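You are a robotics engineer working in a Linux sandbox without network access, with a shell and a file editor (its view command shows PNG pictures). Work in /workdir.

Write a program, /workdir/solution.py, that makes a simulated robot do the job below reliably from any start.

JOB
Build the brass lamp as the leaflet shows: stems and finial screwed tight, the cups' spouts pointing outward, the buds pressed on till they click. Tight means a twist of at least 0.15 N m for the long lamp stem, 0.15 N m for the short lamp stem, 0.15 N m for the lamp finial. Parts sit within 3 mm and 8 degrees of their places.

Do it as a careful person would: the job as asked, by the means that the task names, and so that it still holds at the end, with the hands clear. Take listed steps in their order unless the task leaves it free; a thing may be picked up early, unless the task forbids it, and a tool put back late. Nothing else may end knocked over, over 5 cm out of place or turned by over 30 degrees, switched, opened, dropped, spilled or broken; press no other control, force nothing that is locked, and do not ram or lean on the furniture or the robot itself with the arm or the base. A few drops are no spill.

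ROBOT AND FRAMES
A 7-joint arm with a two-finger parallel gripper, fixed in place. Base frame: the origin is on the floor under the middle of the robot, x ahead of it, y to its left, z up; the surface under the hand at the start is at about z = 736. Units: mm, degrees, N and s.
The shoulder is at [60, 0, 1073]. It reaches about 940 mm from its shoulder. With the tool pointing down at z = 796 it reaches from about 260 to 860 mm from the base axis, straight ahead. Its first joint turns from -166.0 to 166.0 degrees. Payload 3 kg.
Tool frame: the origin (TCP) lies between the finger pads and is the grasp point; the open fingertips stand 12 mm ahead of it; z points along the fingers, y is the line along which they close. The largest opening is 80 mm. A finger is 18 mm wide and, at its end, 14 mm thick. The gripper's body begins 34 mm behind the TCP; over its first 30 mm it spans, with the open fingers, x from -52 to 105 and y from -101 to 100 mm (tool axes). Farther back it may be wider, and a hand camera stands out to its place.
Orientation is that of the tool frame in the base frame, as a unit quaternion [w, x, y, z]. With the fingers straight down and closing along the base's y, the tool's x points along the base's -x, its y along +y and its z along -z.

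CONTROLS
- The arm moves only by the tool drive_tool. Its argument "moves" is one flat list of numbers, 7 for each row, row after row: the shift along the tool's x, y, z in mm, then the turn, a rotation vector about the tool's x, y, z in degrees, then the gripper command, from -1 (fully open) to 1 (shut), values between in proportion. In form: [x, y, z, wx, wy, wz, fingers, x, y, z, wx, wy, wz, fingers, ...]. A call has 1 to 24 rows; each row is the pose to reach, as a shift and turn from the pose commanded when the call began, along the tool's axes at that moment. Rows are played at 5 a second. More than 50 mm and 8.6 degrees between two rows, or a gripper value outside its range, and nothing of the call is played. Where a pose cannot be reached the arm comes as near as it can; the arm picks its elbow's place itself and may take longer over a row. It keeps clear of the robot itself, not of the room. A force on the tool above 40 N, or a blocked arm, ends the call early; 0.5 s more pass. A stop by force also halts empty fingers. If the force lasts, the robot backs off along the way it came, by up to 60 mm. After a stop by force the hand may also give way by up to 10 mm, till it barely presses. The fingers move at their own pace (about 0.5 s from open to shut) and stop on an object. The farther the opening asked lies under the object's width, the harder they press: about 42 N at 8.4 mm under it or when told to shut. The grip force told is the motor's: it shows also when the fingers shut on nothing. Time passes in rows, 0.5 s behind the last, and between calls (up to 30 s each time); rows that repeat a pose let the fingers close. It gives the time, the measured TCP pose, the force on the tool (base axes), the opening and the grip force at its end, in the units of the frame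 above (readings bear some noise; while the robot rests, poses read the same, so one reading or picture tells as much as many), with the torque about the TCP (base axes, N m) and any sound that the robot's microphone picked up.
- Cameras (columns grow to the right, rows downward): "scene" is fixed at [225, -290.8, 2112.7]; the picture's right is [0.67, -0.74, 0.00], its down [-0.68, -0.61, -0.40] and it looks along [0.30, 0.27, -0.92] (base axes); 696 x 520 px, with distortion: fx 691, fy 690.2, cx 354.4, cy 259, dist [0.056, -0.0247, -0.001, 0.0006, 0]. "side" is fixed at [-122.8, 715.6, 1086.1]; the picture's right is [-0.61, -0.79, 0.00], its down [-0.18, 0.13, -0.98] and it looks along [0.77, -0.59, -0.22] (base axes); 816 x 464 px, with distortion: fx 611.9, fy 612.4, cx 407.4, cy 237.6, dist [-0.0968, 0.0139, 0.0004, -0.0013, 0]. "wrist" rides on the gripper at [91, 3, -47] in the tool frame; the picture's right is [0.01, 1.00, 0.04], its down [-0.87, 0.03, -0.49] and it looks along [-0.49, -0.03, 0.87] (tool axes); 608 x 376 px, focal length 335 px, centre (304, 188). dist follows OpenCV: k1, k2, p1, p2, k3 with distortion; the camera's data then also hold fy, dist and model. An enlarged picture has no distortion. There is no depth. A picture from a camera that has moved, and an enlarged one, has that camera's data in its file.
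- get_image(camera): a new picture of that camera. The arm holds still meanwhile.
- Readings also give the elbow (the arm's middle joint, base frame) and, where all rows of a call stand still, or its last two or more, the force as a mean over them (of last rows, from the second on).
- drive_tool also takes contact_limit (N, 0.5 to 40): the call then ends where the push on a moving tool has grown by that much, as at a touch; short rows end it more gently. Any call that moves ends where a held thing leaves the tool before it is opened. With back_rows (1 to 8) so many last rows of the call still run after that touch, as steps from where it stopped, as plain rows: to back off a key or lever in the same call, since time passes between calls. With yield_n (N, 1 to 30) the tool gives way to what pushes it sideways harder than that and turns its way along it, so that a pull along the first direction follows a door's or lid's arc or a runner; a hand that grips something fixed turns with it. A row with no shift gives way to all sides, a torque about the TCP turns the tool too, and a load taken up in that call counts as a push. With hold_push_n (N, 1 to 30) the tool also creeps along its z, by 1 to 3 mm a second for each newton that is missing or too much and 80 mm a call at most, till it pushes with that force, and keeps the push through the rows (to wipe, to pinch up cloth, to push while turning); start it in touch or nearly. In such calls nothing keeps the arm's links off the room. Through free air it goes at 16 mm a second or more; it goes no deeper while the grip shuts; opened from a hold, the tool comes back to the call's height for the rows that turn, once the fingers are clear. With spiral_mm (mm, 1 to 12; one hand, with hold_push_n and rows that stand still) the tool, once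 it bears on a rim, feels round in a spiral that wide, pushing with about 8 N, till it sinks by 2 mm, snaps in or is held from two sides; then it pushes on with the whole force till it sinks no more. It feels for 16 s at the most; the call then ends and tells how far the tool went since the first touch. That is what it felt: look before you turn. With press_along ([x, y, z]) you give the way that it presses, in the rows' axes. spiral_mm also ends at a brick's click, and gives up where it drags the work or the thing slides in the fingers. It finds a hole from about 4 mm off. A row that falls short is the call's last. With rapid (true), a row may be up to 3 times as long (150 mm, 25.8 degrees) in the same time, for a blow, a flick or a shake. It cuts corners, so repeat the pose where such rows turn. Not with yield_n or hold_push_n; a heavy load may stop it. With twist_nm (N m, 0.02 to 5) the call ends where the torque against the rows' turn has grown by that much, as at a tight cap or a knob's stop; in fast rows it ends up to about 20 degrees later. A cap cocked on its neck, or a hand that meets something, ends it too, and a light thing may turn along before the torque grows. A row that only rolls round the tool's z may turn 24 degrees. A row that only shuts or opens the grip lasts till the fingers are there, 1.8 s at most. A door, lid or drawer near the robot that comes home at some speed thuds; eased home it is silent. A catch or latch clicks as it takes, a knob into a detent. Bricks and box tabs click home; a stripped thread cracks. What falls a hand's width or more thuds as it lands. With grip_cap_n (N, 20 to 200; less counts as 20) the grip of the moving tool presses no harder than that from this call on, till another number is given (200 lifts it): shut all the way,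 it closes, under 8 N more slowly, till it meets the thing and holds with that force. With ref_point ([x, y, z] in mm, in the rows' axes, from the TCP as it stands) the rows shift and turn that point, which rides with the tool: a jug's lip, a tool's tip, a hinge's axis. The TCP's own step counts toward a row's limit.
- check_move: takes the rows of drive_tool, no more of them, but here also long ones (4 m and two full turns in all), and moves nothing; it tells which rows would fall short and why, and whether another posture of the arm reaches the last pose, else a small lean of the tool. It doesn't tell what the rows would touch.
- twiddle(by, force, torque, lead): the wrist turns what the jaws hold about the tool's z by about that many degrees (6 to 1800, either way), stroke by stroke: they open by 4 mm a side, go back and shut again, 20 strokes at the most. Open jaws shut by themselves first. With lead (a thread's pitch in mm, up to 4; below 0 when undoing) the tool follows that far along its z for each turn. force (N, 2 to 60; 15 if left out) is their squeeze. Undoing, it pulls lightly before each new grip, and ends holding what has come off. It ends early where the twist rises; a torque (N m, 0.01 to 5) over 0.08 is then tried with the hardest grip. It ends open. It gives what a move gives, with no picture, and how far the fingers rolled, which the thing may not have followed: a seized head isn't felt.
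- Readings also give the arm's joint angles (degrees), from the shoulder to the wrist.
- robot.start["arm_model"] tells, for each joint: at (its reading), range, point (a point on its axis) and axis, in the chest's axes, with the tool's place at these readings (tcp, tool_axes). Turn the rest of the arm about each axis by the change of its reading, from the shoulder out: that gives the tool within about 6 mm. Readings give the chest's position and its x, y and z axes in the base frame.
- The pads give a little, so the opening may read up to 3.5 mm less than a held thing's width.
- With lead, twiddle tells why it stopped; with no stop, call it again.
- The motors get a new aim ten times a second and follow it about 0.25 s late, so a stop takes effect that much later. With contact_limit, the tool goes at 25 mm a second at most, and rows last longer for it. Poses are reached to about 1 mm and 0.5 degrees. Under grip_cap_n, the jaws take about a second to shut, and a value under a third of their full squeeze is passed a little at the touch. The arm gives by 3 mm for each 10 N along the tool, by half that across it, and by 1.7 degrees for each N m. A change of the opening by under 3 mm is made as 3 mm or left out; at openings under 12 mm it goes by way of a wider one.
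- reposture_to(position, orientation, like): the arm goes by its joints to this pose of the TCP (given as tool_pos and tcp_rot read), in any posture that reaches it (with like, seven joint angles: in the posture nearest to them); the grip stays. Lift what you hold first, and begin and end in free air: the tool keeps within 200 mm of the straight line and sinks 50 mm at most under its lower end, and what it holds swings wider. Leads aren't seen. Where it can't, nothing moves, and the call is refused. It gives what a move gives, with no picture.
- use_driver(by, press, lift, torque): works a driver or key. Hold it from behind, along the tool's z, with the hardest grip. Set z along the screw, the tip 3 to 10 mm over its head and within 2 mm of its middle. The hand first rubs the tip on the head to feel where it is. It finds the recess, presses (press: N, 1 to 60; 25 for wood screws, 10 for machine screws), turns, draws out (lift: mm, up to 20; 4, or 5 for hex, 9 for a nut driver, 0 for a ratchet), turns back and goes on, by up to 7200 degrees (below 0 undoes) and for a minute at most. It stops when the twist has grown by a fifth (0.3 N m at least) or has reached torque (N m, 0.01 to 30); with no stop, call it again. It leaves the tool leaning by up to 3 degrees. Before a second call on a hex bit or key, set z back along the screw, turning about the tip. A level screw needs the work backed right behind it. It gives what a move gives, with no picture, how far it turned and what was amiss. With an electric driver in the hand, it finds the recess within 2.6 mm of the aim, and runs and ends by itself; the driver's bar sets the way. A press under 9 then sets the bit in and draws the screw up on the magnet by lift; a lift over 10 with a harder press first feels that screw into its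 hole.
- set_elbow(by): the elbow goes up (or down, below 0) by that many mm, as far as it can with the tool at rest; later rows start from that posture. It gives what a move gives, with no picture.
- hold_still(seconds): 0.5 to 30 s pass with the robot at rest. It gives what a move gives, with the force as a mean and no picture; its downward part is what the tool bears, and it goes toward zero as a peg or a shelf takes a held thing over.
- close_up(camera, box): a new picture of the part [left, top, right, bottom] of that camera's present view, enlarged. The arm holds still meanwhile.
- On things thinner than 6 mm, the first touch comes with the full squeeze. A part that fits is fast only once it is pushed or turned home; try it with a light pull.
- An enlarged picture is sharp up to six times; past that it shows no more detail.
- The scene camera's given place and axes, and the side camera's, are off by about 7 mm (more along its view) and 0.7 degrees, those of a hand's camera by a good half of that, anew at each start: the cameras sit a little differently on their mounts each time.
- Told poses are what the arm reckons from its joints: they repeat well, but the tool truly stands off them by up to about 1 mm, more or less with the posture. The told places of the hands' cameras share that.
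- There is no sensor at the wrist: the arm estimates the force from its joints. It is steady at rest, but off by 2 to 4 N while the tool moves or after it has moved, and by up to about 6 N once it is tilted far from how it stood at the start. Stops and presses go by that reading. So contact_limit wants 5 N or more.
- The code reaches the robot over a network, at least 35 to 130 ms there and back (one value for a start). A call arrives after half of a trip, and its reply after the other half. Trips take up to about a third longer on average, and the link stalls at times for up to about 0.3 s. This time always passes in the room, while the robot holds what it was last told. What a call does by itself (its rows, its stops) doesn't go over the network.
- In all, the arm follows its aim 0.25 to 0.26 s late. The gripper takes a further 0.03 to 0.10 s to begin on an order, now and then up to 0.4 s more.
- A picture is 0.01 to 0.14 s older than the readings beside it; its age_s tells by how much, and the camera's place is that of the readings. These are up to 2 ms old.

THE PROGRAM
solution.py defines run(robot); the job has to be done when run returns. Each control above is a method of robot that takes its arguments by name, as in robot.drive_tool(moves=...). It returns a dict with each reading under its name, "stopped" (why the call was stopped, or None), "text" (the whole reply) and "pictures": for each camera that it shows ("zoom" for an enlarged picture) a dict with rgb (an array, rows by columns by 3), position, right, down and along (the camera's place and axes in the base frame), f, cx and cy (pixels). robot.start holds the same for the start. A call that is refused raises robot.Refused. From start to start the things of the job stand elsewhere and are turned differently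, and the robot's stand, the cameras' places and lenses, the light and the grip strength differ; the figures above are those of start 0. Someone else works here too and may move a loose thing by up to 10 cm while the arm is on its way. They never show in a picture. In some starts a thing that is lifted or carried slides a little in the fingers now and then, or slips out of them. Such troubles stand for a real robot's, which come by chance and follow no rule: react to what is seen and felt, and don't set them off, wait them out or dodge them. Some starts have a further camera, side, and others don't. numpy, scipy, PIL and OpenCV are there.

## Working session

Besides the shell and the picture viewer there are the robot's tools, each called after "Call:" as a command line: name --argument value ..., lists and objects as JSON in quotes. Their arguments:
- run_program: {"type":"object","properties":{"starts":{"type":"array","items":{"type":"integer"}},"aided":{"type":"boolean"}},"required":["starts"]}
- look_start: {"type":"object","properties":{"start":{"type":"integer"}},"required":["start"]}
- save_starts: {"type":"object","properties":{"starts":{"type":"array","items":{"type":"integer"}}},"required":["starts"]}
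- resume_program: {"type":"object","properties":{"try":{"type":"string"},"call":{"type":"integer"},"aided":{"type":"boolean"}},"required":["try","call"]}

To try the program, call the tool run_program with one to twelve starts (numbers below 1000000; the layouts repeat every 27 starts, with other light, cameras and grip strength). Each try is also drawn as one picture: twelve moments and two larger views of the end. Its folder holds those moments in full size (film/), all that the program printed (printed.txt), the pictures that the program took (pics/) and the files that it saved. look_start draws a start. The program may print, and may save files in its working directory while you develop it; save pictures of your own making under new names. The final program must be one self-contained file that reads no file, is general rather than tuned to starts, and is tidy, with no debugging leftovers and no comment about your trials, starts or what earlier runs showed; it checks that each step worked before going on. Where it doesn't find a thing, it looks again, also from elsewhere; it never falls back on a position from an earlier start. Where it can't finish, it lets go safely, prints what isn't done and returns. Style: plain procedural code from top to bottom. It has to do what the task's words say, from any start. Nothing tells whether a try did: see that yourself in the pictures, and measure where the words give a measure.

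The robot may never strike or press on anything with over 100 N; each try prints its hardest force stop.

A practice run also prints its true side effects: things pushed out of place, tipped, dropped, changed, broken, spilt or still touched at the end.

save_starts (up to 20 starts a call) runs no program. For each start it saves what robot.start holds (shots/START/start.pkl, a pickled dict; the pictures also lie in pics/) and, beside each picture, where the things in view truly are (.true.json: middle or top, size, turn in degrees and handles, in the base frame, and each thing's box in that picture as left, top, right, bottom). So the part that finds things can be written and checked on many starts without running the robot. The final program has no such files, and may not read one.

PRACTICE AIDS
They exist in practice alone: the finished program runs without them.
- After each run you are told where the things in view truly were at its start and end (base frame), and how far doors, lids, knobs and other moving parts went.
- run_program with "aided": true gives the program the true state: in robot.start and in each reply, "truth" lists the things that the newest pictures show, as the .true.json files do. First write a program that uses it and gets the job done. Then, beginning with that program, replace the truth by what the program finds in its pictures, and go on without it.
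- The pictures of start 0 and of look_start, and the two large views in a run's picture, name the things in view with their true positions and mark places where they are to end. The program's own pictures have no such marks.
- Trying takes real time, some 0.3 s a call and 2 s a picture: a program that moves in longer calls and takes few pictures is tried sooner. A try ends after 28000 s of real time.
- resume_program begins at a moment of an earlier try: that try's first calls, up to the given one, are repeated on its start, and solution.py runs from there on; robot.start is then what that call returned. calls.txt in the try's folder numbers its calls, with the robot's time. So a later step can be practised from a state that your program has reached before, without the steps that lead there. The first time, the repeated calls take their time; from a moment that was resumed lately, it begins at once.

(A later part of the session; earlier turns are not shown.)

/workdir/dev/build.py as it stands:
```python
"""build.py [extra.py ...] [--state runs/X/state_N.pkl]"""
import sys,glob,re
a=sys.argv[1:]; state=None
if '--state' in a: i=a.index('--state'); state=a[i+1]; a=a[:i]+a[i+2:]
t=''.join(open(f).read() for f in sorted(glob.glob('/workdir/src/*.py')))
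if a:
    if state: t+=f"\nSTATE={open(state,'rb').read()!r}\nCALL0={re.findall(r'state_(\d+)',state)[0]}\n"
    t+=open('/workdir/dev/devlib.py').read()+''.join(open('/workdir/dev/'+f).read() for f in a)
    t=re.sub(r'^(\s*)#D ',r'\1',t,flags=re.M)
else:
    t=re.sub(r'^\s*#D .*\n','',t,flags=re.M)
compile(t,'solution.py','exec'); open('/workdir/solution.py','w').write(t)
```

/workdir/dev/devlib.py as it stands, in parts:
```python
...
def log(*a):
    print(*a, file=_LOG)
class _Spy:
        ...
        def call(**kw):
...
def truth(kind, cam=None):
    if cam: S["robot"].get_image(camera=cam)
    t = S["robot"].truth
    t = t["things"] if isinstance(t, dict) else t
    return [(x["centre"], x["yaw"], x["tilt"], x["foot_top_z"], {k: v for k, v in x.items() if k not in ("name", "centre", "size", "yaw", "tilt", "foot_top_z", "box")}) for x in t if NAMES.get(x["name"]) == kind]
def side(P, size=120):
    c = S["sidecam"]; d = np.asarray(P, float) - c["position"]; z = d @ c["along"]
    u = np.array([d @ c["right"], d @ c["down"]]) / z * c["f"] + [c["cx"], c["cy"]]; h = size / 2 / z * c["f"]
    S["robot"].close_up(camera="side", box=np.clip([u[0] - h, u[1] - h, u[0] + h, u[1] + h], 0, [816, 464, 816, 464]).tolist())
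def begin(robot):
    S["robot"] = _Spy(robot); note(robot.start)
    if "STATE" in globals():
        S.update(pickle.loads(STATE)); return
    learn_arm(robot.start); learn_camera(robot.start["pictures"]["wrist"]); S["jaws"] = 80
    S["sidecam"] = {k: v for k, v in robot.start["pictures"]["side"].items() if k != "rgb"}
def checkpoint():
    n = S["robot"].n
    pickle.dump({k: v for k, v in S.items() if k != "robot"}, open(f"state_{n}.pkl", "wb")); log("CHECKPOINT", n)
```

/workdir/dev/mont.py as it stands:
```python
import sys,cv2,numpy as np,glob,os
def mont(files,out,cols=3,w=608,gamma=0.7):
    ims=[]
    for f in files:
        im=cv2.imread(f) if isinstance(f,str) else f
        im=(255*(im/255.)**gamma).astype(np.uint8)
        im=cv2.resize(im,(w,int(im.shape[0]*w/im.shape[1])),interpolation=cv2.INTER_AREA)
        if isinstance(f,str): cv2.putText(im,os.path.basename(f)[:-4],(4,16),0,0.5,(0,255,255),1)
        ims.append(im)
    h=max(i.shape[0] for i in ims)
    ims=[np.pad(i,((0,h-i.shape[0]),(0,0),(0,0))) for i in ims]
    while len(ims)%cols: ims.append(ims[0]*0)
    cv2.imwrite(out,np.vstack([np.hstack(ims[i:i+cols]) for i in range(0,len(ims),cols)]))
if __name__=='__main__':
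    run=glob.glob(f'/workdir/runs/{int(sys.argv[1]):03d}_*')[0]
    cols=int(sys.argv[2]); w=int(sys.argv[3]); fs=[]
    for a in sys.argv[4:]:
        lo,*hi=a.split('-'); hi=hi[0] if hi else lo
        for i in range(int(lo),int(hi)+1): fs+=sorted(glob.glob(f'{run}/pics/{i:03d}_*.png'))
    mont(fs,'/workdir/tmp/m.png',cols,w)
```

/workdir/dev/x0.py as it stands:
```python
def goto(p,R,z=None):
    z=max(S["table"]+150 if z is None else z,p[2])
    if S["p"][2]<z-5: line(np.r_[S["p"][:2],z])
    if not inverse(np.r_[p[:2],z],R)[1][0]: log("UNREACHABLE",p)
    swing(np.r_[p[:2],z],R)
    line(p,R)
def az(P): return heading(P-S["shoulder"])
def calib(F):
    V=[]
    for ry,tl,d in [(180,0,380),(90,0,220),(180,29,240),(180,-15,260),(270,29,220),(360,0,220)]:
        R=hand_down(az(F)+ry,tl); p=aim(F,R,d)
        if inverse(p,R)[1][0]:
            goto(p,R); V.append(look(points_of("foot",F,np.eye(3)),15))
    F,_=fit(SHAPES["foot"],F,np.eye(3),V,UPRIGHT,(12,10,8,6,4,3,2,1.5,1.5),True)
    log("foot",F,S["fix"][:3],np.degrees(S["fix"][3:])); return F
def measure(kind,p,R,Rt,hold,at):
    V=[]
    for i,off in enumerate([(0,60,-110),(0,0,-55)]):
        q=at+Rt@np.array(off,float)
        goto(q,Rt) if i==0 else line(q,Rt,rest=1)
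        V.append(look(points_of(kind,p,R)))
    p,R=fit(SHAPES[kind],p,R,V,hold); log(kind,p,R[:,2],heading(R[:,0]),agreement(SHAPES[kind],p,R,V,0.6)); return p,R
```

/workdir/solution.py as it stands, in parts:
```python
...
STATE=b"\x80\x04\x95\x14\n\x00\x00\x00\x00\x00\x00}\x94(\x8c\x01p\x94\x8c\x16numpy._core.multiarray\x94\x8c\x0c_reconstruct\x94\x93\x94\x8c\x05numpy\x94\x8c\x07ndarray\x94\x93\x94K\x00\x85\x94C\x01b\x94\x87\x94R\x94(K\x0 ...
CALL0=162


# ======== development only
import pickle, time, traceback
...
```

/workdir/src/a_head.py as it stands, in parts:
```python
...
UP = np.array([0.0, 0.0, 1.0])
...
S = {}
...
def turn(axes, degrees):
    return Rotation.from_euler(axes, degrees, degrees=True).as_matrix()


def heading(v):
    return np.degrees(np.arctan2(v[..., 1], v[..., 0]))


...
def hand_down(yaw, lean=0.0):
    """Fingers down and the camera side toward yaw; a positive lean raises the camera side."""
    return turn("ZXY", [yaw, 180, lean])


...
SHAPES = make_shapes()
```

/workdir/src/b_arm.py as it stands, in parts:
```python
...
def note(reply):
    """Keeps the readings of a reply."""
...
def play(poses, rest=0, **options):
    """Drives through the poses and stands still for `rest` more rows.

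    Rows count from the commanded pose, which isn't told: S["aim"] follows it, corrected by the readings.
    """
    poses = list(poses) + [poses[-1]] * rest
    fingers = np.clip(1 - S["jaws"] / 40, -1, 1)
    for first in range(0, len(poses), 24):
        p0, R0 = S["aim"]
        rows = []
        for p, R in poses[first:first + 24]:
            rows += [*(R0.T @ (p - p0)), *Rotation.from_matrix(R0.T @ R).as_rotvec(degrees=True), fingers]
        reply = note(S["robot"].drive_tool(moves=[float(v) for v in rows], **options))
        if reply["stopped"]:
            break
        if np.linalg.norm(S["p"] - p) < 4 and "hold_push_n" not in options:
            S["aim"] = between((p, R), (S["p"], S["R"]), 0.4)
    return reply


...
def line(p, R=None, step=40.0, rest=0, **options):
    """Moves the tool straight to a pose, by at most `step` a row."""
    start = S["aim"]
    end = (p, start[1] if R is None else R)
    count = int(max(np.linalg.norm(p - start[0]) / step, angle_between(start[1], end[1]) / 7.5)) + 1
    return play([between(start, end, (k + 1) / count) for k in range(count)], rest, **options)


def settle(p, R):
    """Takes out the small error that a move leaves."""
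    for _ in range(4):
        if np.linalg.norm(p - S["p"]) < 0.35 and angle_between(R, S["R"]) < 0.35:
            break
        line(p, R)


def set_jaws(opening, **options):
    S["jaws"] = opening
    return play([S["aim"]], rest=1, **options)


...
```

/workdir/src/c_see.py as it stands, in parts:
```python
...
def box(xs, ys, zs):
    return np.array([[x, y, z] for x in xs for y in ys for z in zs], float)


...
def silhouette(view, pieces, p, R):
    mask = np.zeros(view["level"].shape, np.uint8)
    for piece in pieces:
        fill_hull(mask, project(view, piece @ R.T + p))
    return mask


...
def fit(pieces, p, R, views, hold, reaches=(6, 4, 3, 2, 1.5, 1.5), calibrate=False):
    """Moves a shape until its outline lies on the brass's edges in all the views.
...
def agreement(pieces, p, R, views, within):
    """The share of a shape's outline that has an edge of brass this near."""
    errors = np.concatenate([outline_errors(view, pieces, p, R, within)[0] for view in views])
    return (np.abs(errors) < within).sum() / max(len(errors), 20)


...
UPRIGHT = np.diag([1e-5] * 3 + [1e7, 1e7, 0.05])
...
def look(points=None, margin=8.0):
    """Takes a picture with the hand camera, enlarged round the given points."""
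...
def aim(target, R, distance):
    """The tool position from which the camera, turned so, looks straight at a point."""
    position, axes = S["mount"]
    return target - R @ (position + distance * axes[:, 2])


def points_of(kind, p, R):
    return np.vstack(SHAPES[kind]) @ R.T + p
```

```bash
cd /workdir && grep -v "camera=" runs/010_start0/log.txt | sed -e 's/ F=[^ ]*//' -e 's/drive_tool //' -e 's/, {})\]//g' | cut -c1-260 | awk '!/op=3[56]/'
```

```text
  #163 hold_push_n=10 spiral_mm=3 n=5 to=[0.0,0.0,0.0,0.0,0.0,0.0,1.0] -> stopped=stopped in row 5: it sank and bears again,or is held from two sides; the commanded pose is now the measured one t=199.6 p=[644.6,100.8,857.5] mF=[-3.13,-0.11,5.35] T=[0.34,-0.23,
stem z 58.32925008555162
[([646.0, 102.0, 841.0], 110.0, 0, [796.0, 887.0]
[([646.0, 102.0, 841.0], 110.0, 0, [796.0, 887.0]
  #170 n=2 to=[0.0,0.0,0.0,0.0,0.0,0.0,1.0] -> t=204.7 p=[644.2,100.9,857.8] mF=[-1.28,-0.03,0.62] T=[0.18,0.29,-0.04] op=24.8 gf=42.0 q=[16,25,-6,118,4,36,-173]
  #171 twist_nm=0.3 n=7 to=[-0.0,-0.0,0.5,-0.0,-0.0,140.0,1.0] -> t=206.7 p=[646.3,99.5,857.1] T=[0.28,-0.11,0.03] op=24.6 gf=42.4 q=[40,29,-31,117,24,38,-46]
  #172 twist_nm=0.3 n=7 to=[0.0,0.0,0.5,-0.0,0.0,140.0,1.0] -> t=208.7 p=[644.2,97.7,856.4] T=[0.36,0.06,0.01] op=24.6 gf=41.7 q=[61,42,-55,115,47,48,80]
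[([644.0, 100.0, 840.0], -172.0, 0, [795.0, 886.0] [([644.0, 100.0, 769.0], 159.0, 0, [736.0, 802.0]
  #178 n=2 to=[0.0,0.0,0.0,0.0,0.0,0.0,1.0] -> t=216.5 p=[645.3,100.5,856.4] mF=[-0.53,-4.06,1.24] T=[0.24,0.01,-0.09] op=24.6 gf=42.1 q=[15,25,-5,118,3,36,-172]
  #179 twist_nm=0.3 n=7 to=[-0.0,-0.0,0.5,0.0,0.0,140.0,1.0] -> t=218.9 p=[644.3,100.4,855.7] T=[0.45,-0.09,-0.12] op=24.6 gf=41.7 q=[39,29,-30,117,23,38,-45]
  #180 twist_nm=0.3 n=7 to=[0.0,0.0,0.5,0.0,-0.0,140.0,1.0] -> t=222.1 p=[644.6,100.8,854.8] T=[0.53,0.0,-0.04] op=24.6 gf=41.2 q=[61,42,-54,114,46,48,80]
[([644.0, 101.0, 839.0], -89.0, 0, [794.0, 885.0] [([644.0, 101.0, 769.0], 159.0, 0, [736.0, 802.0]
  #186 n=2 to=[0.0,0.0,0.0,0.0,0.0,0.0,1.0] -> t=228.7 p=[644.5,100.8,855.3] mF=[-1.4,-3.4,2.01] T=[0.49,-0.03,-0.1] op=25.1 gf=41.7 q=[16,25,-6,118,4,36,-172]
  #187 twist_nm=0.3 n=7 to=[-0.0,-0.0,0.5,0.0,-0.0,140.0,1.0] -> t=231.5 p=[644.9,101.3,854.7] T=[0.54,0.48,0.12] op=25.1 gf=41.8 q=[39,29,-30,117,23,39,-45]
  #188 twist_nm=0.3 n=7 to=[0.0,0.0,0.5,0.0,-0.0,140.0,1.0] -> t=233.5 p=[644.5,100.7,854.1] T=[0.48,-0.18,-0.03] op=25.1 gf=42.3 q=[61,42,-54,115,47,48,80]
[([644.0, 102.0, 838.0], -9.0, 0, [793.0, 884.0] [([644.0, 102.0, 769.0], 159.0, 0, [736.0, 802.0]
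  #194 n=2 to=[0.0,0.0,0.0,0.0,0.0,0.0,1.0] -> t=240.1 p=[644.6,101.2,854.0] mF=[-2.7,-1.7,2.68] T=[0.35,-0.28,-0.01] op=24.6 gf=42.1 q=[15,25,-5,118,3,35,-172]
  #195 twist_nm=0.3 n=7 to=[-0.0,-0.0,0.5,-0.0,0.0,140.0,1.0] -> t=242.1 p=[644.6,101.3,853.4] T=[0.4,-0.26,-0.08] op=24.6 gf=42.4 q=[40,30,-31,117,24,38,-46]
  #196 twist_nm=0.3 n=7 to=[0.0,0.0,0.5,0.0,-0.0,140.0,1.0] -> t=244.9 p=[644.6,101.0,852.5] T=[0.3,-0.09,-0.11] op=24.6 gf=41.9 q=[61,42,-54,114,47,48,80]
[([644.0, 102.0, 837.0], 71.0, 0, [792.0, 883.0] [([644.0, 102.0, 769.0], 159.0, 0, [736.0, 802.0]
  #202 n=2 to=[0.0,0.0,0.0,0.0,0.0,0.0,1.0] -> t=251.4 p=[644.4,101.5,853.2] mF=[-1.86,-1.1,1.57] T=[0.24,-0.07,-0.06] op=24.8 gf=42.0 q=[15,25,-5,118,3,35,-172]
  #203 twist_nm=0.3 n=7 to=[-0.0,-0.0,0.5,0.0,0.0,140.0,1.0] -> t=253.8 p=[644.7,101.6,852.7] T=[0.36,0.1,-0.03] op=24.6 gf=41.9 q=[40,30,-31,117,25,39,-46]
  #204 twist_nm=0.3 n=7 to=[0.0,0.0,0.5,0.0,-0.0,140.0,1.0] -> t=256.2 p=[644.6,101.1,851.7] T=[0.2,0.12,-0.06] op=24.6 gf=42.3 q=[61,42,-54,114,47,48,80]
[([644.0, 102.0, 836.0], 152.0, 0, [791.0, 882.0] [([644.0, 102.0, 769.0], 159.0, 0, [736.0, 802.0]
  #210 n=2 to=[0.0,0.0,0.0,0.0,0.0,0.0,1.0] -> t=263.0 p=[644.7,101.3,852.5] mF=[-3.37,-0.4,2.83] T=[0.14,-0.4,0.04] op=25.1 gf=42.1 q=[16,26,-6,118,4,36,-172]
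  #211 twist_nm=0.3 n=7 to=[-0.0,-0.0,0.5,-0.0,0.0,140.0,1.0] -> stopped=stopped in row 6: the torque grew by the amount asked; the commanded pose is now the measured one t=264.7 p=[644.9,101.0,852.2] T=[0.41,-0.1,-0.19] op=24.6 gf=41.7 q=[29,27,-19,117,15,36,
[([644.0, 102.0, 836.0], 88.0, 0, [791.0, 882.0] [([644.0, 102.0, 769.0], 152.0, 0, [736.0, 802.0]
  #215 n=2 to=[0.0,0.0,0.0,0.0,0.0,0.0,1.0] -> t=268.2 p=[644.8,101.1,852.1] mF=[-1.77,-2.33,1.22] T=[0.56,-0.2,-0.09] op=25.1 gf=42.1 q=[36,29,-26,117,20,37,-63]
  #216 n=3 to=[0.0,0.0,0.0,0.0,-0.0,4.0,1.0] -> t=269.4 p=[644.8,101.1,852.1] mF=[-2.03,-1.48,1.42] T=[0.27,-0.3,0.41] op=25.1 gf=42.1 q=[36,29,-26,117,21,38,-60]
86.0 152.0 -123.53817969019106
  #218 n=3 to=[0.0,0.0,0.0,-0.0,-0.0,4.0,1.0] -> t=270.7 p=[644.7,101.0,852.1] mF=[-0.49,-2.56,1.29] T=[0.26,-0.16,0.34] op=25.1 gf=42.2 q=[38,29,-29,117,23,38,-57]
86.0 152.0 -128.04816462006855
  #220 n=3 to=[0.0,0.0,0.0,-0.0,-0.0,4.0,1.0] -> t=272.0 p=[644.6,101.0,852.1] mF=[-2.34,-1.86,1.63] T=[0.3,-0.29,0.25] op=24.8 gf=42.6 q=[39,29,-30,117,23,38,-54]
86.0 152.0 -131.8417547472091
  #222 n=3 to=[0.0,0.0,0.0,0.0,0.0,4.0,1.0] -> t=273.3 p=[644.7,101.1,852.1] mF=[-2.91,-2.51,2.98] T=[0.39,-0.4,0.2] op=24.6 gf=42.0 q=[40,30,-30,117,24,38,-50]
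86.0 152.0 -136.41811674752972
  #224 n=3 to=[0.0,0.0,0.0,-0.0,0.0,4.0,1.0] -> t=274.6 p=[644.6,101.1,852.1] mF=[-1.13,-1.3,1.82] T=[0.17,-0.09,0.36] op=24.6 gf=41.6 q=[40,30,-31,117,24,38,-46]
86.0 152.0 -139.86696816012685
  #226 n=3 to=[0.0,0.0,0.0,0.0,-0.0,4.0,1.0] -> t=276.0 p=[644.5,101.1,852.1] mF=[-1.18,-1.08,2.47] T=[0.15,-0.07,0.52] op=24.6 gf=42.5 q=[41,30,-31,117,25,38,-43]
83.0 150.0 -143.78170250117296
  #228 n=3 to=[0.0,0.0,0.0,-0.0,-0.0,4.0,1.0] -> t=277.3 p=[644.4,101.1,852.1] mF=[-2.75,-3.15,1.19] T=[0.37,-0.26,0.38] op=24.6 gf=42.1 q=[41,30,-32,117,25,38,-39]
80.0 148.0 -147.84153330199655
  #230 n=3 to=[0.0,0.0,0.0,0.0,-0.0,4.0,1.0] -> t=278.6 p=[644.4,100.9,852.1] mF=[-1.44,-2.23,1.65] T=[0.3,-0.14,0.44] op=24.6 gf=41.8 q=[42,30,-33,117,26,39,-35]
77.0 146.0 -151.76068574176568
  #232 n=3 to=[0.0,0.0,0.0,0.0,-0.0,4.0,1.0] -> t=279.9 p=[644.4,100.9,852.1] mF=[-2.47,-3.0,2.08] T=[0.34,-0.16,0.31] op=24.6 gf=41.8 q=[43,31,-33,117,26,39,-31]
73.0 142.0 -155.98630401346378
  #234 n=3 to=[0.0,0.0,0.0,-0.0,-0.0,4.0,1.0] -> t=281.2 p=[644.1,101.0,852.1] mF=[-3.03,-2.46,1.65] T=[0.33,-0.04,0.35] op=24.6 gf=41.7 q=[43,31,-34,117,27,39,-28]
70.0 139.0 -159.6051590466435
  #236 n=3 to=[0.0,0.0,0.0,-0.0,0.0,4.0,1.0] -> t=282.5 p=[644.7,100.7,852.0] mF=[-3.36,-2.81,0.67] T=[0.14,-0.06,0.28] op=24.6 gf=41.9 q=[44,31,-34,117,27,39,-24]
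66.0 136.0 -163.78826886685147
  #238 n=3 to=[0.0,0.0,0.0,0.0,0.0,4.0,1.0] -> t=283.8 p=[644.8,100.7,852.0] mF=[-2.18,-1.93,2.02] T=[0.18,-0.3,0.22] op=24.8 gf=42.0 q=[44,31,-35,117,28,39,-21]
63.0 133.0 -167.93894124360378
  #240 n=3 to=[0.0,0.0,0.0,0.0,0.0,4.0,1.0] -> t=285.1 p=[644.4,100.9,851.9] mF=[-1.61,-1.65,0.8] T=[0.38,-0.05,0.15] op=24.8 gf=42.3 q=[45,31,-36,116,28,39,-17]
61.0 131.0 -171.86137422131264
  #242 n=3 to=[0.0,0.0,0.0,0.0,-0.0,4.0,1.0] -> t=286.4 p=[644.4,100.7,851.9] mF=[-2.24,-0.76,3.39] T=[0.08,-0.07,0.17] op=25.1 gf=41.7 q=[45,32,-36,116,29,40,-13]
58.0 128.0 -175.75779024265034
```

```bash
cd /workdir
cat > dev/x4.py <<'E'
def yawscan(kind,p,period):
    Rt=hand_down(az(p)+180); goto(aim(p,Rt,250),Rt,S["table"]+260); v=look(p+box((-1,1),(-1,1),(0,))*(85 if kind=="branch" else 35))
    def cover(y): return (v["level"][silhouette(v,SHAPES[kind],p,turn("z",y))>0]>0).mean()
    return turn("z",max(range(0,period,4),key=cover))
def pick(kind,p,R,Rt,h,jaws):
    S["jaws"]=jaws
    p,R=measure(kind,p,R,Rt,UPRIGHT,p+h*UP); g=p+h*UP
    line(g+25*UP,Rt); line(g,Rt,step=10); settle(g,Rt); set_jaws(0); hp=S["R"].T@(p-S["p"]); log("held",hp); side(g,120)
    line(g+100*UP); look(); return p,R
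def put(at,Rt,h,top,name):
    F=S["F"]; a=np.r_[at[:2],F[2]+top+h+4]
    goto(a+20*UP,Rt,F[2]+260+h); line(a,Rt,step=10); settle(a,Rt); look(); side(at,100)
    line(at+(h-2)*UP,Rt,step=2.5,contact_limit=7); log(name,"touch at",S["p"][2]-h-at[2])
    if S["p"][2]-h-at[2]>2.5 and name!="bud":
        play([S["aim"]],rest=4,hold_push_n=8,spiral_mm=3); log(name,"spiral",S["p"]-h*UP-at)
    side(at,100)
def run(robot):
    begin(robot); F=S["F"]=np.array([644.9,101.2,S["F"][2]]); rb=S["robot"]; note(robot.start); S["jaws"]=40
    line(S["p"]+100*UP)
    B=np.array([622,425,F[2]+8]); R=yawscan("branch",B,72)
    Rt=hand_down(heading(R[:,0])+216)
    B,R=pick("branch",B,R,Rt,21,36); rel=heading(R[:,0])-heading(Rt[:,0])
    Rt=hand_down(az(F)+180); put(F+115*UP,Rt,21,146,"branch"); set_jaws(36); line(S["p"]+100*UP); log(truth("branch","side"))
    L=np.array([599,241,F[2]+8]); pick("short stem",L,np.eye(3),hand_down(az(L)+180),41,44)
    put(F+140*UP,Rt,41,146,"short")
    for k in range(4):
        r=note(rb.twiddle(by=1800,lead=1.25,torque=0.25)); log(truth("short stem","side"),truth("foot"),truth("branch"))
        if r["stopped"]: break
    line(S["p"]+100*UP); 
    S["by"]=truth("branch","side")[0][1]
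    checkpoint()
    a=S["by"]+72*round((az(F)+180-S["by"])/72); Rb=turn("z",a)
    V=[]
    for ry in (140,220):
        Rt=hand_down(az(F)+ry,0); goto(aim(F+125*UP,Rt,300),Rt,F[2]+280); V.append(look(points_of("branch",F+115*UP,Rb)))
    best=max((fit(SHAPES["branch"],F+115*UP,turn("z",a+d),V,UPRIGHT) for d in range(-36,36,6)),key=lambda x:agreement(SHAPES["branch"],*x,V,1))
    Bp,Rb=best; a=heading(Rb[:,0]); log("branch",Bp-F,a,S["by"]); pin=np.r_[(Bp+72*Rb[:,0])[:2],F[2]]; S["pin"]=pin; S["a"]=a
    C=np.array([498,-118,F[2]]); R=yawscan("cup",C,360)
    C,R=pick("cup",C,R,hand_down(heading(R[:,0])),15,56)
    Rt=hand_down(a); put(pin+125.8*UP,Rt,15,145,"cup"); set_jaws(52); line(S["p"]+130*UP); log(truth("cup","side"))
    checkpoint()
    D=np.array([717,-111,F[2]+8]); pick("bud",D,np.eye(3),hand_down(az(D)+180),17.5,30)
    put(pin+136.8*UP,Rt,17.5,145,"bud")
    checkpoint()
    for n in (10,15,20,25,30):
        r=play([S["aim"]],rest=6,hold_push_n=n); log("bud",S["p"][2]-17.5-F[2],truth("bud","side")[:4]); side(pin+145*UP,60)
        if "click" in r["text"]: log(r["text"]); break
    set_jaws(30); line(S["p"]+130*UP); side(pin+145*UP,60); log(truth("bud","side"),truth("foot"))
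    checkpoint()
E
python3 dev/build.py x0.py x4.py --state runs/009_start0/state_168.pkl
```

```text
(no output)
```

Call:
resume_program --try "009_start0" --call 168 --aided true

```text
start 0: the program ran to its end; ended at 587 s after 148 calls; force stops 18, the hardest at 144 N; side effects: none; picture: runs/011_start0/film.png
truly, at the start (base frame, mm): lamp foot middle [646.0, 102.0, 769.0], turned 162.0 degrees; round drip dish middle [790.0, -85.0, 751.0], turned 96.0 degrees; five-armed lamp branch middle [628.0, 423.0, 759.0], turned -18.0 degrees; five-lipped oil bowl middle [803.0, -221.0, 752.0], turned 96.0 degrees; spouted oil cup middle [496.0, -113.0, 743.0], turned 113.0 degrees; spouted oil cup middle [467.0, -192.0, 743.0], turned -87.0 degrees; spouted oil cup middle [538.0, -302.0, 743.0], turned 34.0 degrees; spouted oil cup middle [647.0, -67.0, 751.0], turned -82.0 degrees; spouted oil cup middle [652.0, -237.0, 751.0], turned -28.0 degrees; long lamp stem middle [543.0, 286.0, 759.0], turned -133.0 degrees; short lamp stem middle [599.0, 241.0, 780.0], turned 49.0 degrees; lamp finial middle [775.0, 283.0, 757.0], turned 43.0 degrees; lamp bud middle [672.0, -14.0, 743.0], turned -14.0 degrees; lamp bud middle [717.0, -111.0, 754.0], turned 96.0 degrees; lamp bud middle [862.0, -280.0, 751.0], turned -111.0 degrees; lamp bud middle [735.0, -298.0, 751.0], turned -46.0 degrees
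truly, at the end (base frame, mm): lamp foot middle [601.0, 132.0, 769.0], turned -41.0 degrees; round drip dish middle [601.0, 130.0, 783.0], turned -84.0 degrees; five-armed lamp branch middle [607.0, 134.0, 866.0], turned -63.0 degrees; five-lipped oil bowl middle [816.0, -221.0, 752.0], turned 93.0 degrees; spouted oil cup middle [501.0, -107.0, 743.0], turned 119.0 degrees; spouted oil cup middle [472.0, -232.0, 743.0], turned -74.0 degrees; spouted oil cup middle [538.0, -302.0, 743.0], turned 34.0 degrees; spouted oil cup middle [666.0, -62.0, 751.0], turned -84.0 degrees; spouted oil cup middle [665.0, -232.0, 751.0], turned -30.0 degrees; long lamp stem middle [601.0, 132.0, 837.0], turned -62.0 degrees; short lamp stem middle [601.0, 132.0, 907.0], turned -10.0 degrees; lamp finial middle [775.0, 283.0, 757.0], turned 43.0 degrees; lamp bud middle [672.0, -12.0, 743.0], turned 77.0 degrees; lamp bud middle [506.0, 153.0, 743.0], turned -173.0 degrees; lamp bud middle [873.0, -283.0, 751.0], turned -113.0 degrees; lamp bud middle [745.0, -296.0, 751.0], turned -48.0 degrees
```

```bash
cd /workdir && grep -v "camera=" runs/011_start0/log.txt | sed -e 's/ T=[^ ]*//' -e 's/drive_tool //' -e 's/, {})//g' | awk '!/^  #/ || /stopped|twiddle|reach/' | cut -c1-300 | head -32
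```

```text
branch [625.89 416.31 745.66] [ 0. -0.  1.] -0.14492964757682292 0.4572112507480551
held [-0.3  -0.19 20.84]
branch touch at 0.029250085551666416
[([651.0, 106.0, 866.0], -49.0, 0, [850.0, 881.0]]
  #205 n=4 to=[-0.3,-60.0,54.7,-0.0,-0.0,0.0,-0.1] -> stopped=stopped in row 4: the force on the tool passed its limit at 40 N (the readings are from after the stop); the commanded pose is now the measured one t=351.5 p=[598.9,242.9,843.1] F=[-2.8,-2.4,2.2] op=43.5 gf=0.0 q=[15,27,8,118,-6,35,4] sto
short stem [599.63 239.99 745.42] [ 0. -0.  1.] 2.8231856286435772 0.9427710843373494
  #207 n=1 to=[0.5,-3.1,31.7,0.2,-0.1,0.0,-0.1] -> stopped=stopped in row 1: the force on the tool passed its limit at 48 N (the readings are from after the stop); the commanded pose is now the measured one t=352.6 p=[604.8,241.6,837.6] F=[-1.8,-1.0,0.6] op=43.5 gf=0.0 q=[18,28,5,117,-10,34,9] stops
  #208 n=6 to=[5.9,3.5,51.0,-3.3,0.6,-1.0,-0.1] -> stopped=stopped in row 6: the force on the tool passed its limit at 49 N (the readings are from after the stop); the commanded pose is now the measured one t=354.4 p=[607.4,241.4,816.7] F=[-1.5,-1.3,0.9] op=43.5 gf=0.0 q=[21,30,3,116,-12,32,11] stop
held [-0.1   0.49 40.48]
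  #224 contact_limit=7 n=5 to=[-0.0,-0.1,12.0,0.0,-0.1,-0.0,1.0] -> stopped=stopped in row 5: TOUCH the tool got t=368.3 p=[645.1,100.9,917.9] F=[-3.2,-3.3,1.3] op=23.2 gf=42.1 q=[6,18,3,117,-1,42,1] stops so far=3,the hardest at 49 N
short touch at -0.2707499144484018
  #226 twiddle by=1800 lead=1.25 torque=0.25 -> t=431.2 p=[645.4,101.1,913.9] F=[-2.2,-0.4,0.6] mF=[-1.63,-0.95,0.32] op=36.5 gf=0.2 q=[41,22,-33,117,18,44,118] stops so far=3,the hardest at 49 N fingers rolled=1030.0 strokes=7
[([645.0, 102.0, 908.0], 84.0, 0, [872.0, 944.0]] [([645.0, 102.0, 769.0], 162.0, 0, [736.0, 802.0]] [([650.0, 107.0, 866.0], -34.0, 0, [850.0, 881.0]]
  #228 twiddle by=1800 lead=1.25 torque=0.25 -> stopped=the twist at the wrist rose to the torque asked for t=477.3 p=[645.4,100.7,911.6] F=[-1.9,-0.8,2.0] mF=[-1.94,-0.83,1.99] op=37.0 gf=0.1 q=[13,19,-3,117,2,42,-24] stops so far=3,the hardest at 49 N fingers rolled=414.0 strokes=5
[([645.0, 102.0, 907.0], 20.0, 0, [871.0, 943.0]] [([645.0, 102.0, 769.0], 162.0, 0, [736.0, 802.0]] [([650.0, 107.0, 865.0], -37.0, 0, [850.0, 881.0]]
CHECKPOINT 231
branch [  4.3    0.8  107.75] 146.81200197660513 -39.0
UNREACHABLE [ 498.   -178.    862.17]
  #242 n=24 to=[-39.5,-56.1,37.9,-1.5,0.4,-173.4,-0.4] -> stopped=stopped in row 13: the force on the tool passed its limit at 40 N (the readings are from after the stop); the commanded pose is now the measured one t=496.1 p=[483.8,-131.7,901.6] F=[-2.1,0.8,0.2] op=55.9 gf=0.0 q=[-1,0,-16,147,-1,33,
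  #243 n=16 to=[34.4,-33.8,39.7,1.4,0.0,-116.5,-0.4] -> stopped=stopped in row 8: the force on the tool passed its limit at 77 N (the readings are from after the stop); the commanded pose is now the measured one t=498.1 p=[488.7,-148.4,896.7] F=[-7.8,-2.8,-0.2] op=56.4 gf=2.8 q=[-2,2,-15,145,-2,34,-
  #245 n=11 to=[-27.1,-21.8,88.4,2.5,1.0,-72.3,-0.4] -> stopped=stopped in row 4: the force on the tool passed its limit at 48 N (the readings are from after the stop); the commanded pose is now the measured one t=499.4 p=[493.8,-143.3,899.7] F=[-5.6,0.9,4.5] op=56.2 gf=1.8 q=[-2,2,-14,144,-4,34,-13
cup [ 498.   -118.    737.17] [0. 0. 1.] 0.0 0.0
  #247 n=9 to=[-22.2,-22.2,121.2,3.1,0.5,-60.3,-0.4] -> stopped=stopped in row 3: the force on the tool passed its limit at 59 N (the readings are from after the stop); the commanded pose is now the measured one t=500.6 p=[496.0,-142.9,899.9] F=[-5.8,0.6,4.8] op=56.2 gf=1.8 q=[-2,2,-14,144,-5,33,-13
  #248 n=15 to=[-23.1,-25.6,145.8,4.0,0.0,-52.8,-0.4] -> stopped=stopped in row 3: the force on the tool passed its limit at 48 N (the readings are from after the stop); the commanded pose is now the measured one t=501.7 p=[497.6,-142.7,899.7] F=[-6.5,-1.1,5.6] op=56.4 gf=2.2 q=[-2,2,-14,144,-7,33,-
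  #249 n=7 to=[-23.6,-27.8,145.1,5.0,-0.2,-47.9,-0.4] -> stopped=stopped in row 2: the force on the tool passed its limit at 56 N (the readings are from after the stop); the commanded pose is now the measured one t=502.7 p=[499.5,-142.9,900.3] F=[-6.1,-3.7,4.7] op=56.2 gf=1.8 q=[-2,2,-14,144,-8,32,-
  #250 n=6 to=[-24.3,-28.2,145.5,5.0,-0.6,-43.4,-0.4] -> stopped=stopped in row 2: the force on the tool passed its limit at 66 N (the readings are from after the stop); the commanded pose is now the measured one t=503.7 p=[504.0,-143.9,898.5] F=[-3.7,-2.6,2.9] op=56.2 gf=1.6 q=[-2,3,-14,144,-9,32,-
  #251 n=6 to=[-28.5,-29.4,143.0,6.0,-1.2,-38.7,-0.4] -> stopped=stopped in row 2: the force on the tool passed its limit at 52 N (the readings are from after the stop); the commanded pose is now the measured one t=504.7 p=[505.5,-144.8,898.3] F=[-4.9,-3.5,3.9] op=56.2 gf=2.2 q=[-3,3,-14,144,-9,30,-
  #252 n=5 to=[-30.5,-29.3,142.6,5.6,-2.0,-35.3,-0.4] -> stopped=stopped in row 3: the force on the tool passed its limit at 144 N (the readings are from after the stop); the commanded pose is now the measured one t=505.7 p=[504.9,-142.6,885.7] F=[-8.0,-1.5,5.3] op=56.4 gf=2.6 q=[-3,5,-13,145,-9,27,
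held [-27.99 -31.24 143.52]
  #255 n=2 to=[-20.8,-20.9,30.0,0.0,0.0,0.0,1.0] -> stopped=stopped in row 2: the force on the tool passed its limit at 53 N (the readings are from after the stop); the commanded pose is now the measured one t=508.3 p=[505.0,-135.7,879.8] F=[-3.5,-3.8,5.8] op=5.4 gf=41.8 q=[-2,5,-13,145,-9,26,-156] 
  #265 contact_limit=7 n=11 to=[-0.0,-0.1,25.2,-0.0,0.1,-0.1,1.0] -> stopped=stopped in row 9: TOUCH the tool got t=523.5 p=[588.9,141.1,886.4] F=[-2.9,-1.9,-19.9] op=5.4 gf=42.1 q=[7,15,7,128,-4,36,51] stops so far=13,the hardest at 144 N
cup touch at 8.429250085551644
```

View /workdir/runs/011_start0/film.png

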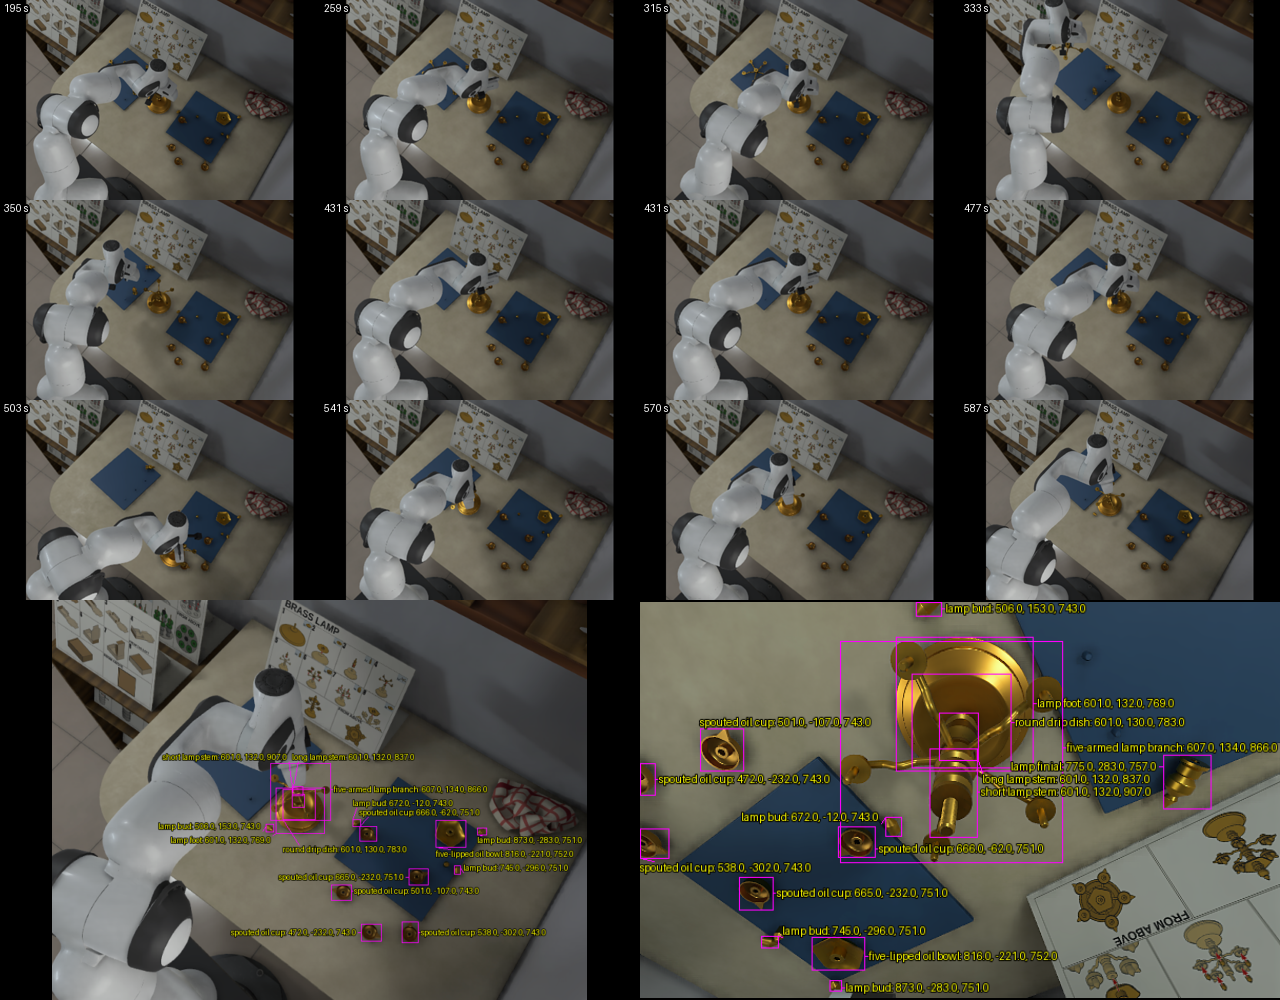

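```bash
cd /workdir && sed -n '/CHECKPOINT 231/,/UNREACH/p' runs/011_start0/log.txt | cut -c1-200; ls runs/011_start0/pics | grep png | tr '\n' ' ' | cut -c1-500; python3 - <<'E'
import glob,sys
sys.path.insert(0,'dev')
from mont import mont
f=sorted(glob.glob('runs/011_start0/pics/*.png'))
f=[x for x in f if 'side' not in x]
mont(f[:8]+f[14:18],'tmp/m.png',4,400)
E
```

```text
CHECKPOINT 231
  #232 drive_tool n=2 to=[-1.3,0.4,-64.6,0.0,0.0,0.0,1.0] -> t=480.5 p=[646.2,101.4,1076.4] F=[-1.3,-2.6,-21.5] T=[0.47,-0.13,-0.05] op=22.7 gf=41.6 q=[13,7,-3,108,0,64,-22] stops so far=3,the hardest
  #233 drive_tool n=9 to=[22.2,53.7,-0.1,0.4,0.2,62.2,1.0] -> t=483.0 p=[599.2,135.9,1076.8] F=[-1.7,-1.3,-22.2] T=[0.35,-0.21,0.02] op=22.7 gf=42.1 q=[17,1,-3,116,0,62,44] stops so far=3,the hardest 
  #234 drive_tool n=1 to=[-0.0,-0.2,-0.0,-0.0,-0.0,0.1,1.0] -> t=484.6 p=[598.3,135.6,1076.4] F=[-2.4,-2.1,-20.9] T=[0.32,-0.34,-0.07] op=22.7 gf=41.5 q=[17,1,-3,116,0,62,44] stops so far=3,the hardes
  #235 close_up camera=wrist box=[155,97,451,280] -> 
  #236 drive_tool n=11 to=[-41.0,-61.2,-0.2,0.0,-0.0,-80.1,1.0] -> t=487.7 p=[602.8,61.9,1076.2] F=[-2.8,-2.1,-21.1] T=[0.45,-0.17,-0.1] op=22.7 gf=42.2 q=[12,0,-6,118,0,61,-42] stops so far=3,the har
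  #237 drive_tool n=1 to=[-0.1,-0.2,-0.2,0.0,0.1,-0.3,1.0] -> t=488.6 p=[603.1,62.4,1076.5] F=[-0.2,-0.8,-21.3] T=[0.41,0.02,-0.14] op=22.7 gf=41.7 q=[12,0,-6,118,0,62,-43] stops so far=3,the hardest 
  #238 close_up camera=wrist box=[153,90,454,276] -> 
branch [  4.3    0.8  107.75] 146.81200197660513 -39.0
  #239 drive_tool n=9 to=[214.6,-3.9,79.5,-0.1,0.1,65.0,1.0] -> t=491.6 p=[467.4,-105.9,997.3] F=[-2.0,-2.7,-20.4] T=[0.58,-0.37,0.02] op=22.4 gf=42.0 q=[-2,-16,-12,148,-4,48,4] stops so far=3,the har
  #240 drive_tool n=3 to=[-0.1,0.5,88.9,0.0,0.1,0.0,1.0] -> t=492.8 p=[471.5,-105.7,929.8] F=[-10.3,-2.6,29.0] T=[0.53,-0.15,0.06] op=22.7 gf=41.8 q=[-1,-7,-13,151,-3,35,3] stops so far=3,the hardest 
  #241 close_up camera=wrist box=[212,106,403,224] -> 
UNREACHABLE [ 498.   -178.    862.17]
203_side.png 208_zoom.png 211_zoom.png 213_wrist.png 219_zoom.png 221_wrist.png 231_wrist.png 232_zoom.png 234_zoom.png 237_side.png 240_zoom.png 243_zoom.png 251_zoom.png 253_wrist.png 259_wrist.png 260_zoom.png 262_zoom.png 265_side.png 268_side.png 270_side.png 274_zoom.png 277_zoom.png 280_zoom.png 283_zoom.png 285_zoom.png 294_zoom.png 296_wrist.png 303_wrist.png 304_zoom.png 308_zoom.png 311_side.png 314_zoom.png 316_zoom.png 324_zoom.png 326_wrist.png 336_wrist.png 337_zoom.png 339_zoom.p
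```

View /workdir/tmp/m.png

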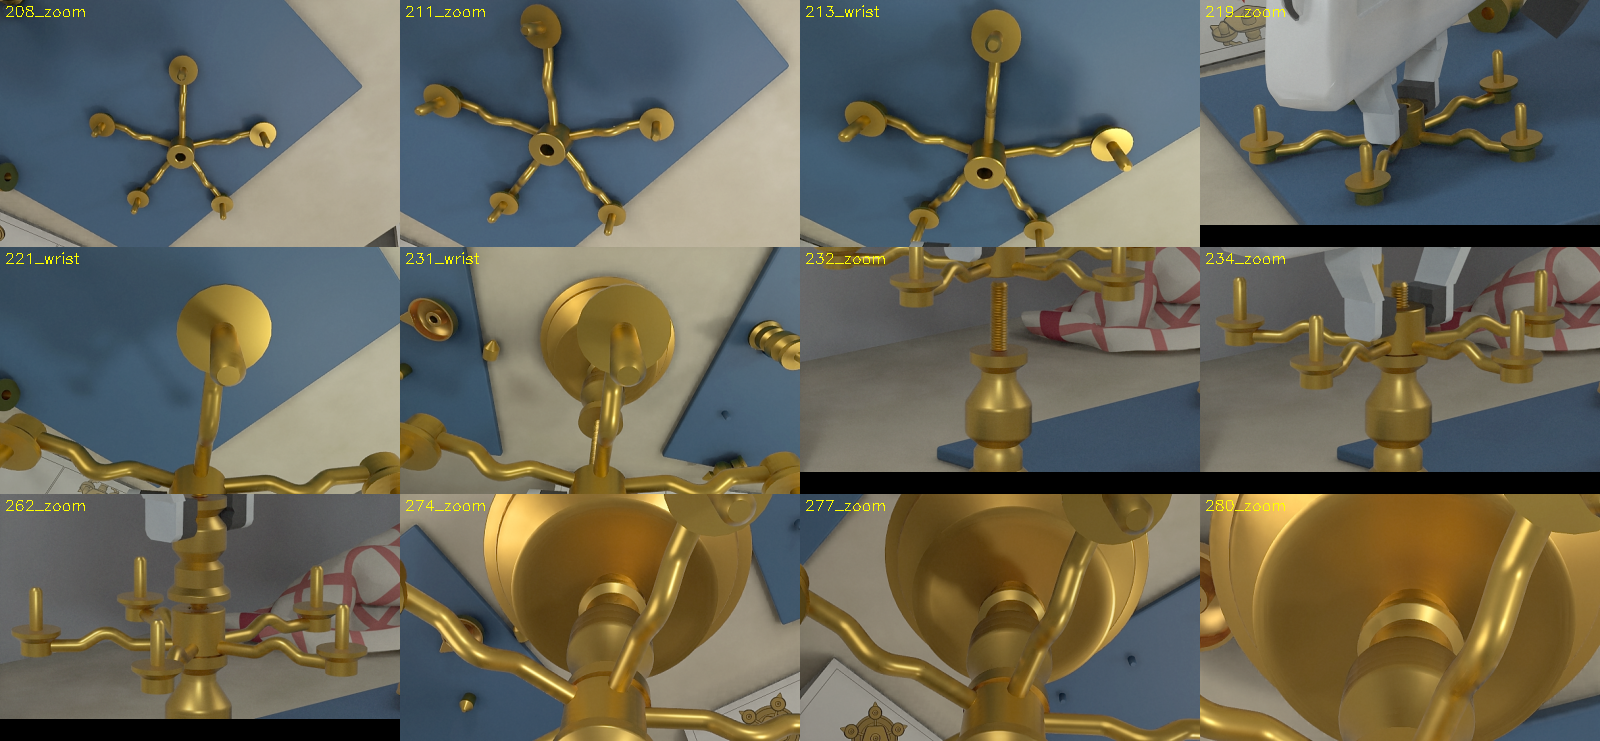

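```bash
cd /workdir && cp runs/011_start0/state_231.pkl tmp/state_229.pkl && python3 - <<'E'
t=open('dev/x4.py').read()
a=t.index('    B=np.array([622'); b=t.index('    a=S["by"]+72')
t=t[:a]+t[b:]
t=t.replace('C,R=pick("cup",C,R,hand_down(heading(R[:,0])),15,56)','line(S["p"]+60*UP); C,R=pick("cup",C,R,hand_down(heading(R[:,0])),15,56)')
open('dev/x4.py','w').write(t)
t=open('dev/x0.py').read()
t=t.replace('S["table"]+150 if','S["table"]+240 if')
open('dev/x0.py','w').write(t)
t=open('dev/devlib.py').read()
t=t.replace('S.update(pickle.loads(STATE)); return','S.update(pickle.loads(STATE)); note(robot.start); return')
open('dev/devlib.py','w').write(t)
E
python3 dev/build.py x0.py x4.py --state tmp/state_229.pkl
```

```text
(no output)
```

Call:
resume_program --try "011_start0" --call 229 --aided true

```text
start 0: the program ran to its end; ended at 565 s after 90 calls; force stops 3, the hardest at 49 N; side effects: none; picture: runs/012_start0/film.png
truly, at the start (base frame, mm): lamp foot middle [646.0, 102.0, 769.0], turned 162.0 degrees; round drip dish middle [790.0, -85.0, 751.0], turned 96.0 degrees; five-armed lamp branch middle [628.0, 423.0, 759.0], turned -18.0 degrees; five-lipped oil bowl middle [803.0, -221.0, 752.0], turned 96.0 degrees; spouted oil cup middle [496.0, -113.0, 743.0], turned 113.0 degrees; spouted oil cup middle [467.0, -192.0, 743.0], turned -87.0 degrees; spouted oil cup middle [538.0, -302.0, 743.0], turned 34.0 degrees; spouted oil cup middle [647.0, -67.0, 751.0], turned -82.0 degrees; spouted oil cup middle [652.0, -237.0, 751.0], turned -28.0 degrees; long lamp stem middle [543.0, 286.0, 759.0], turned -133.0 degrees; short lamp stem middle [599.0, 241.0, 780.0], turned 49.0 degrees; lamp finial middle [775.0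, 283.0, 757.0], turned 43.0 degrees; lamp bud middle [672.0, -14.0, 743.0], turned -14.0 degrees; lamp bud middle [717.0, -111.0, 754.0], turned 96.0 degrees; lamp bud middle [862.0, -280.0, 751.0], turned -111.0 degrees; lamp bud middle [735.0, -298.0, 751.0], turned -46.0 degrees
truly, at the end (base frame, mm): lamp foot middle [645.0, 102.0, 769.0], turned 161.0 degrees; round drip dish middle [645.0, 102.0, 783.0], turned 117.0 degrees; five-armed lamp branch middle [650.0, 107.0, 865.0], turned -38.0 degrees; five-lipped oil bowl middle [803.0, -221.0, 752.0], turned 96.0 degrees; spouted oil cup middle [572.0, 80.0, 869.0], turned -165.0 degrees; spouted oil cup middle [467.0, -192.0, 743.0], turned -87.0 degrees; spouted oil cup middle [538.0, -302.0, 743.0], turned 34.0 degrees; spouted oil cup middle [647.0, -67.0, 751.0], turned -82.0 degrees; spouted oil cup middle [652.0, -237.0, 751.0], turned -28.0 degrees; long lamp stem middle [645.0, 102.0, 836.0], turned -37.0 degrees; short lamp stem middle [645.0, 102.0, 907.0], turned 19.0 degrees; lamp finial middle [775.0, 283.0, 757.0], turned 43.0 degrees; lamp bud middle [672.0, -14.0, 743.0], turned -14.0 degrees; lamp bud middle [577.0, 82.0, 883.0], turned 121.0 degrees; lamp bud middle [862.0, -280.0, 751.0], turned -111.0 degrees; lamp bud middle [735.0, -298.0, 751.0], turned -46.0 degrees
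```

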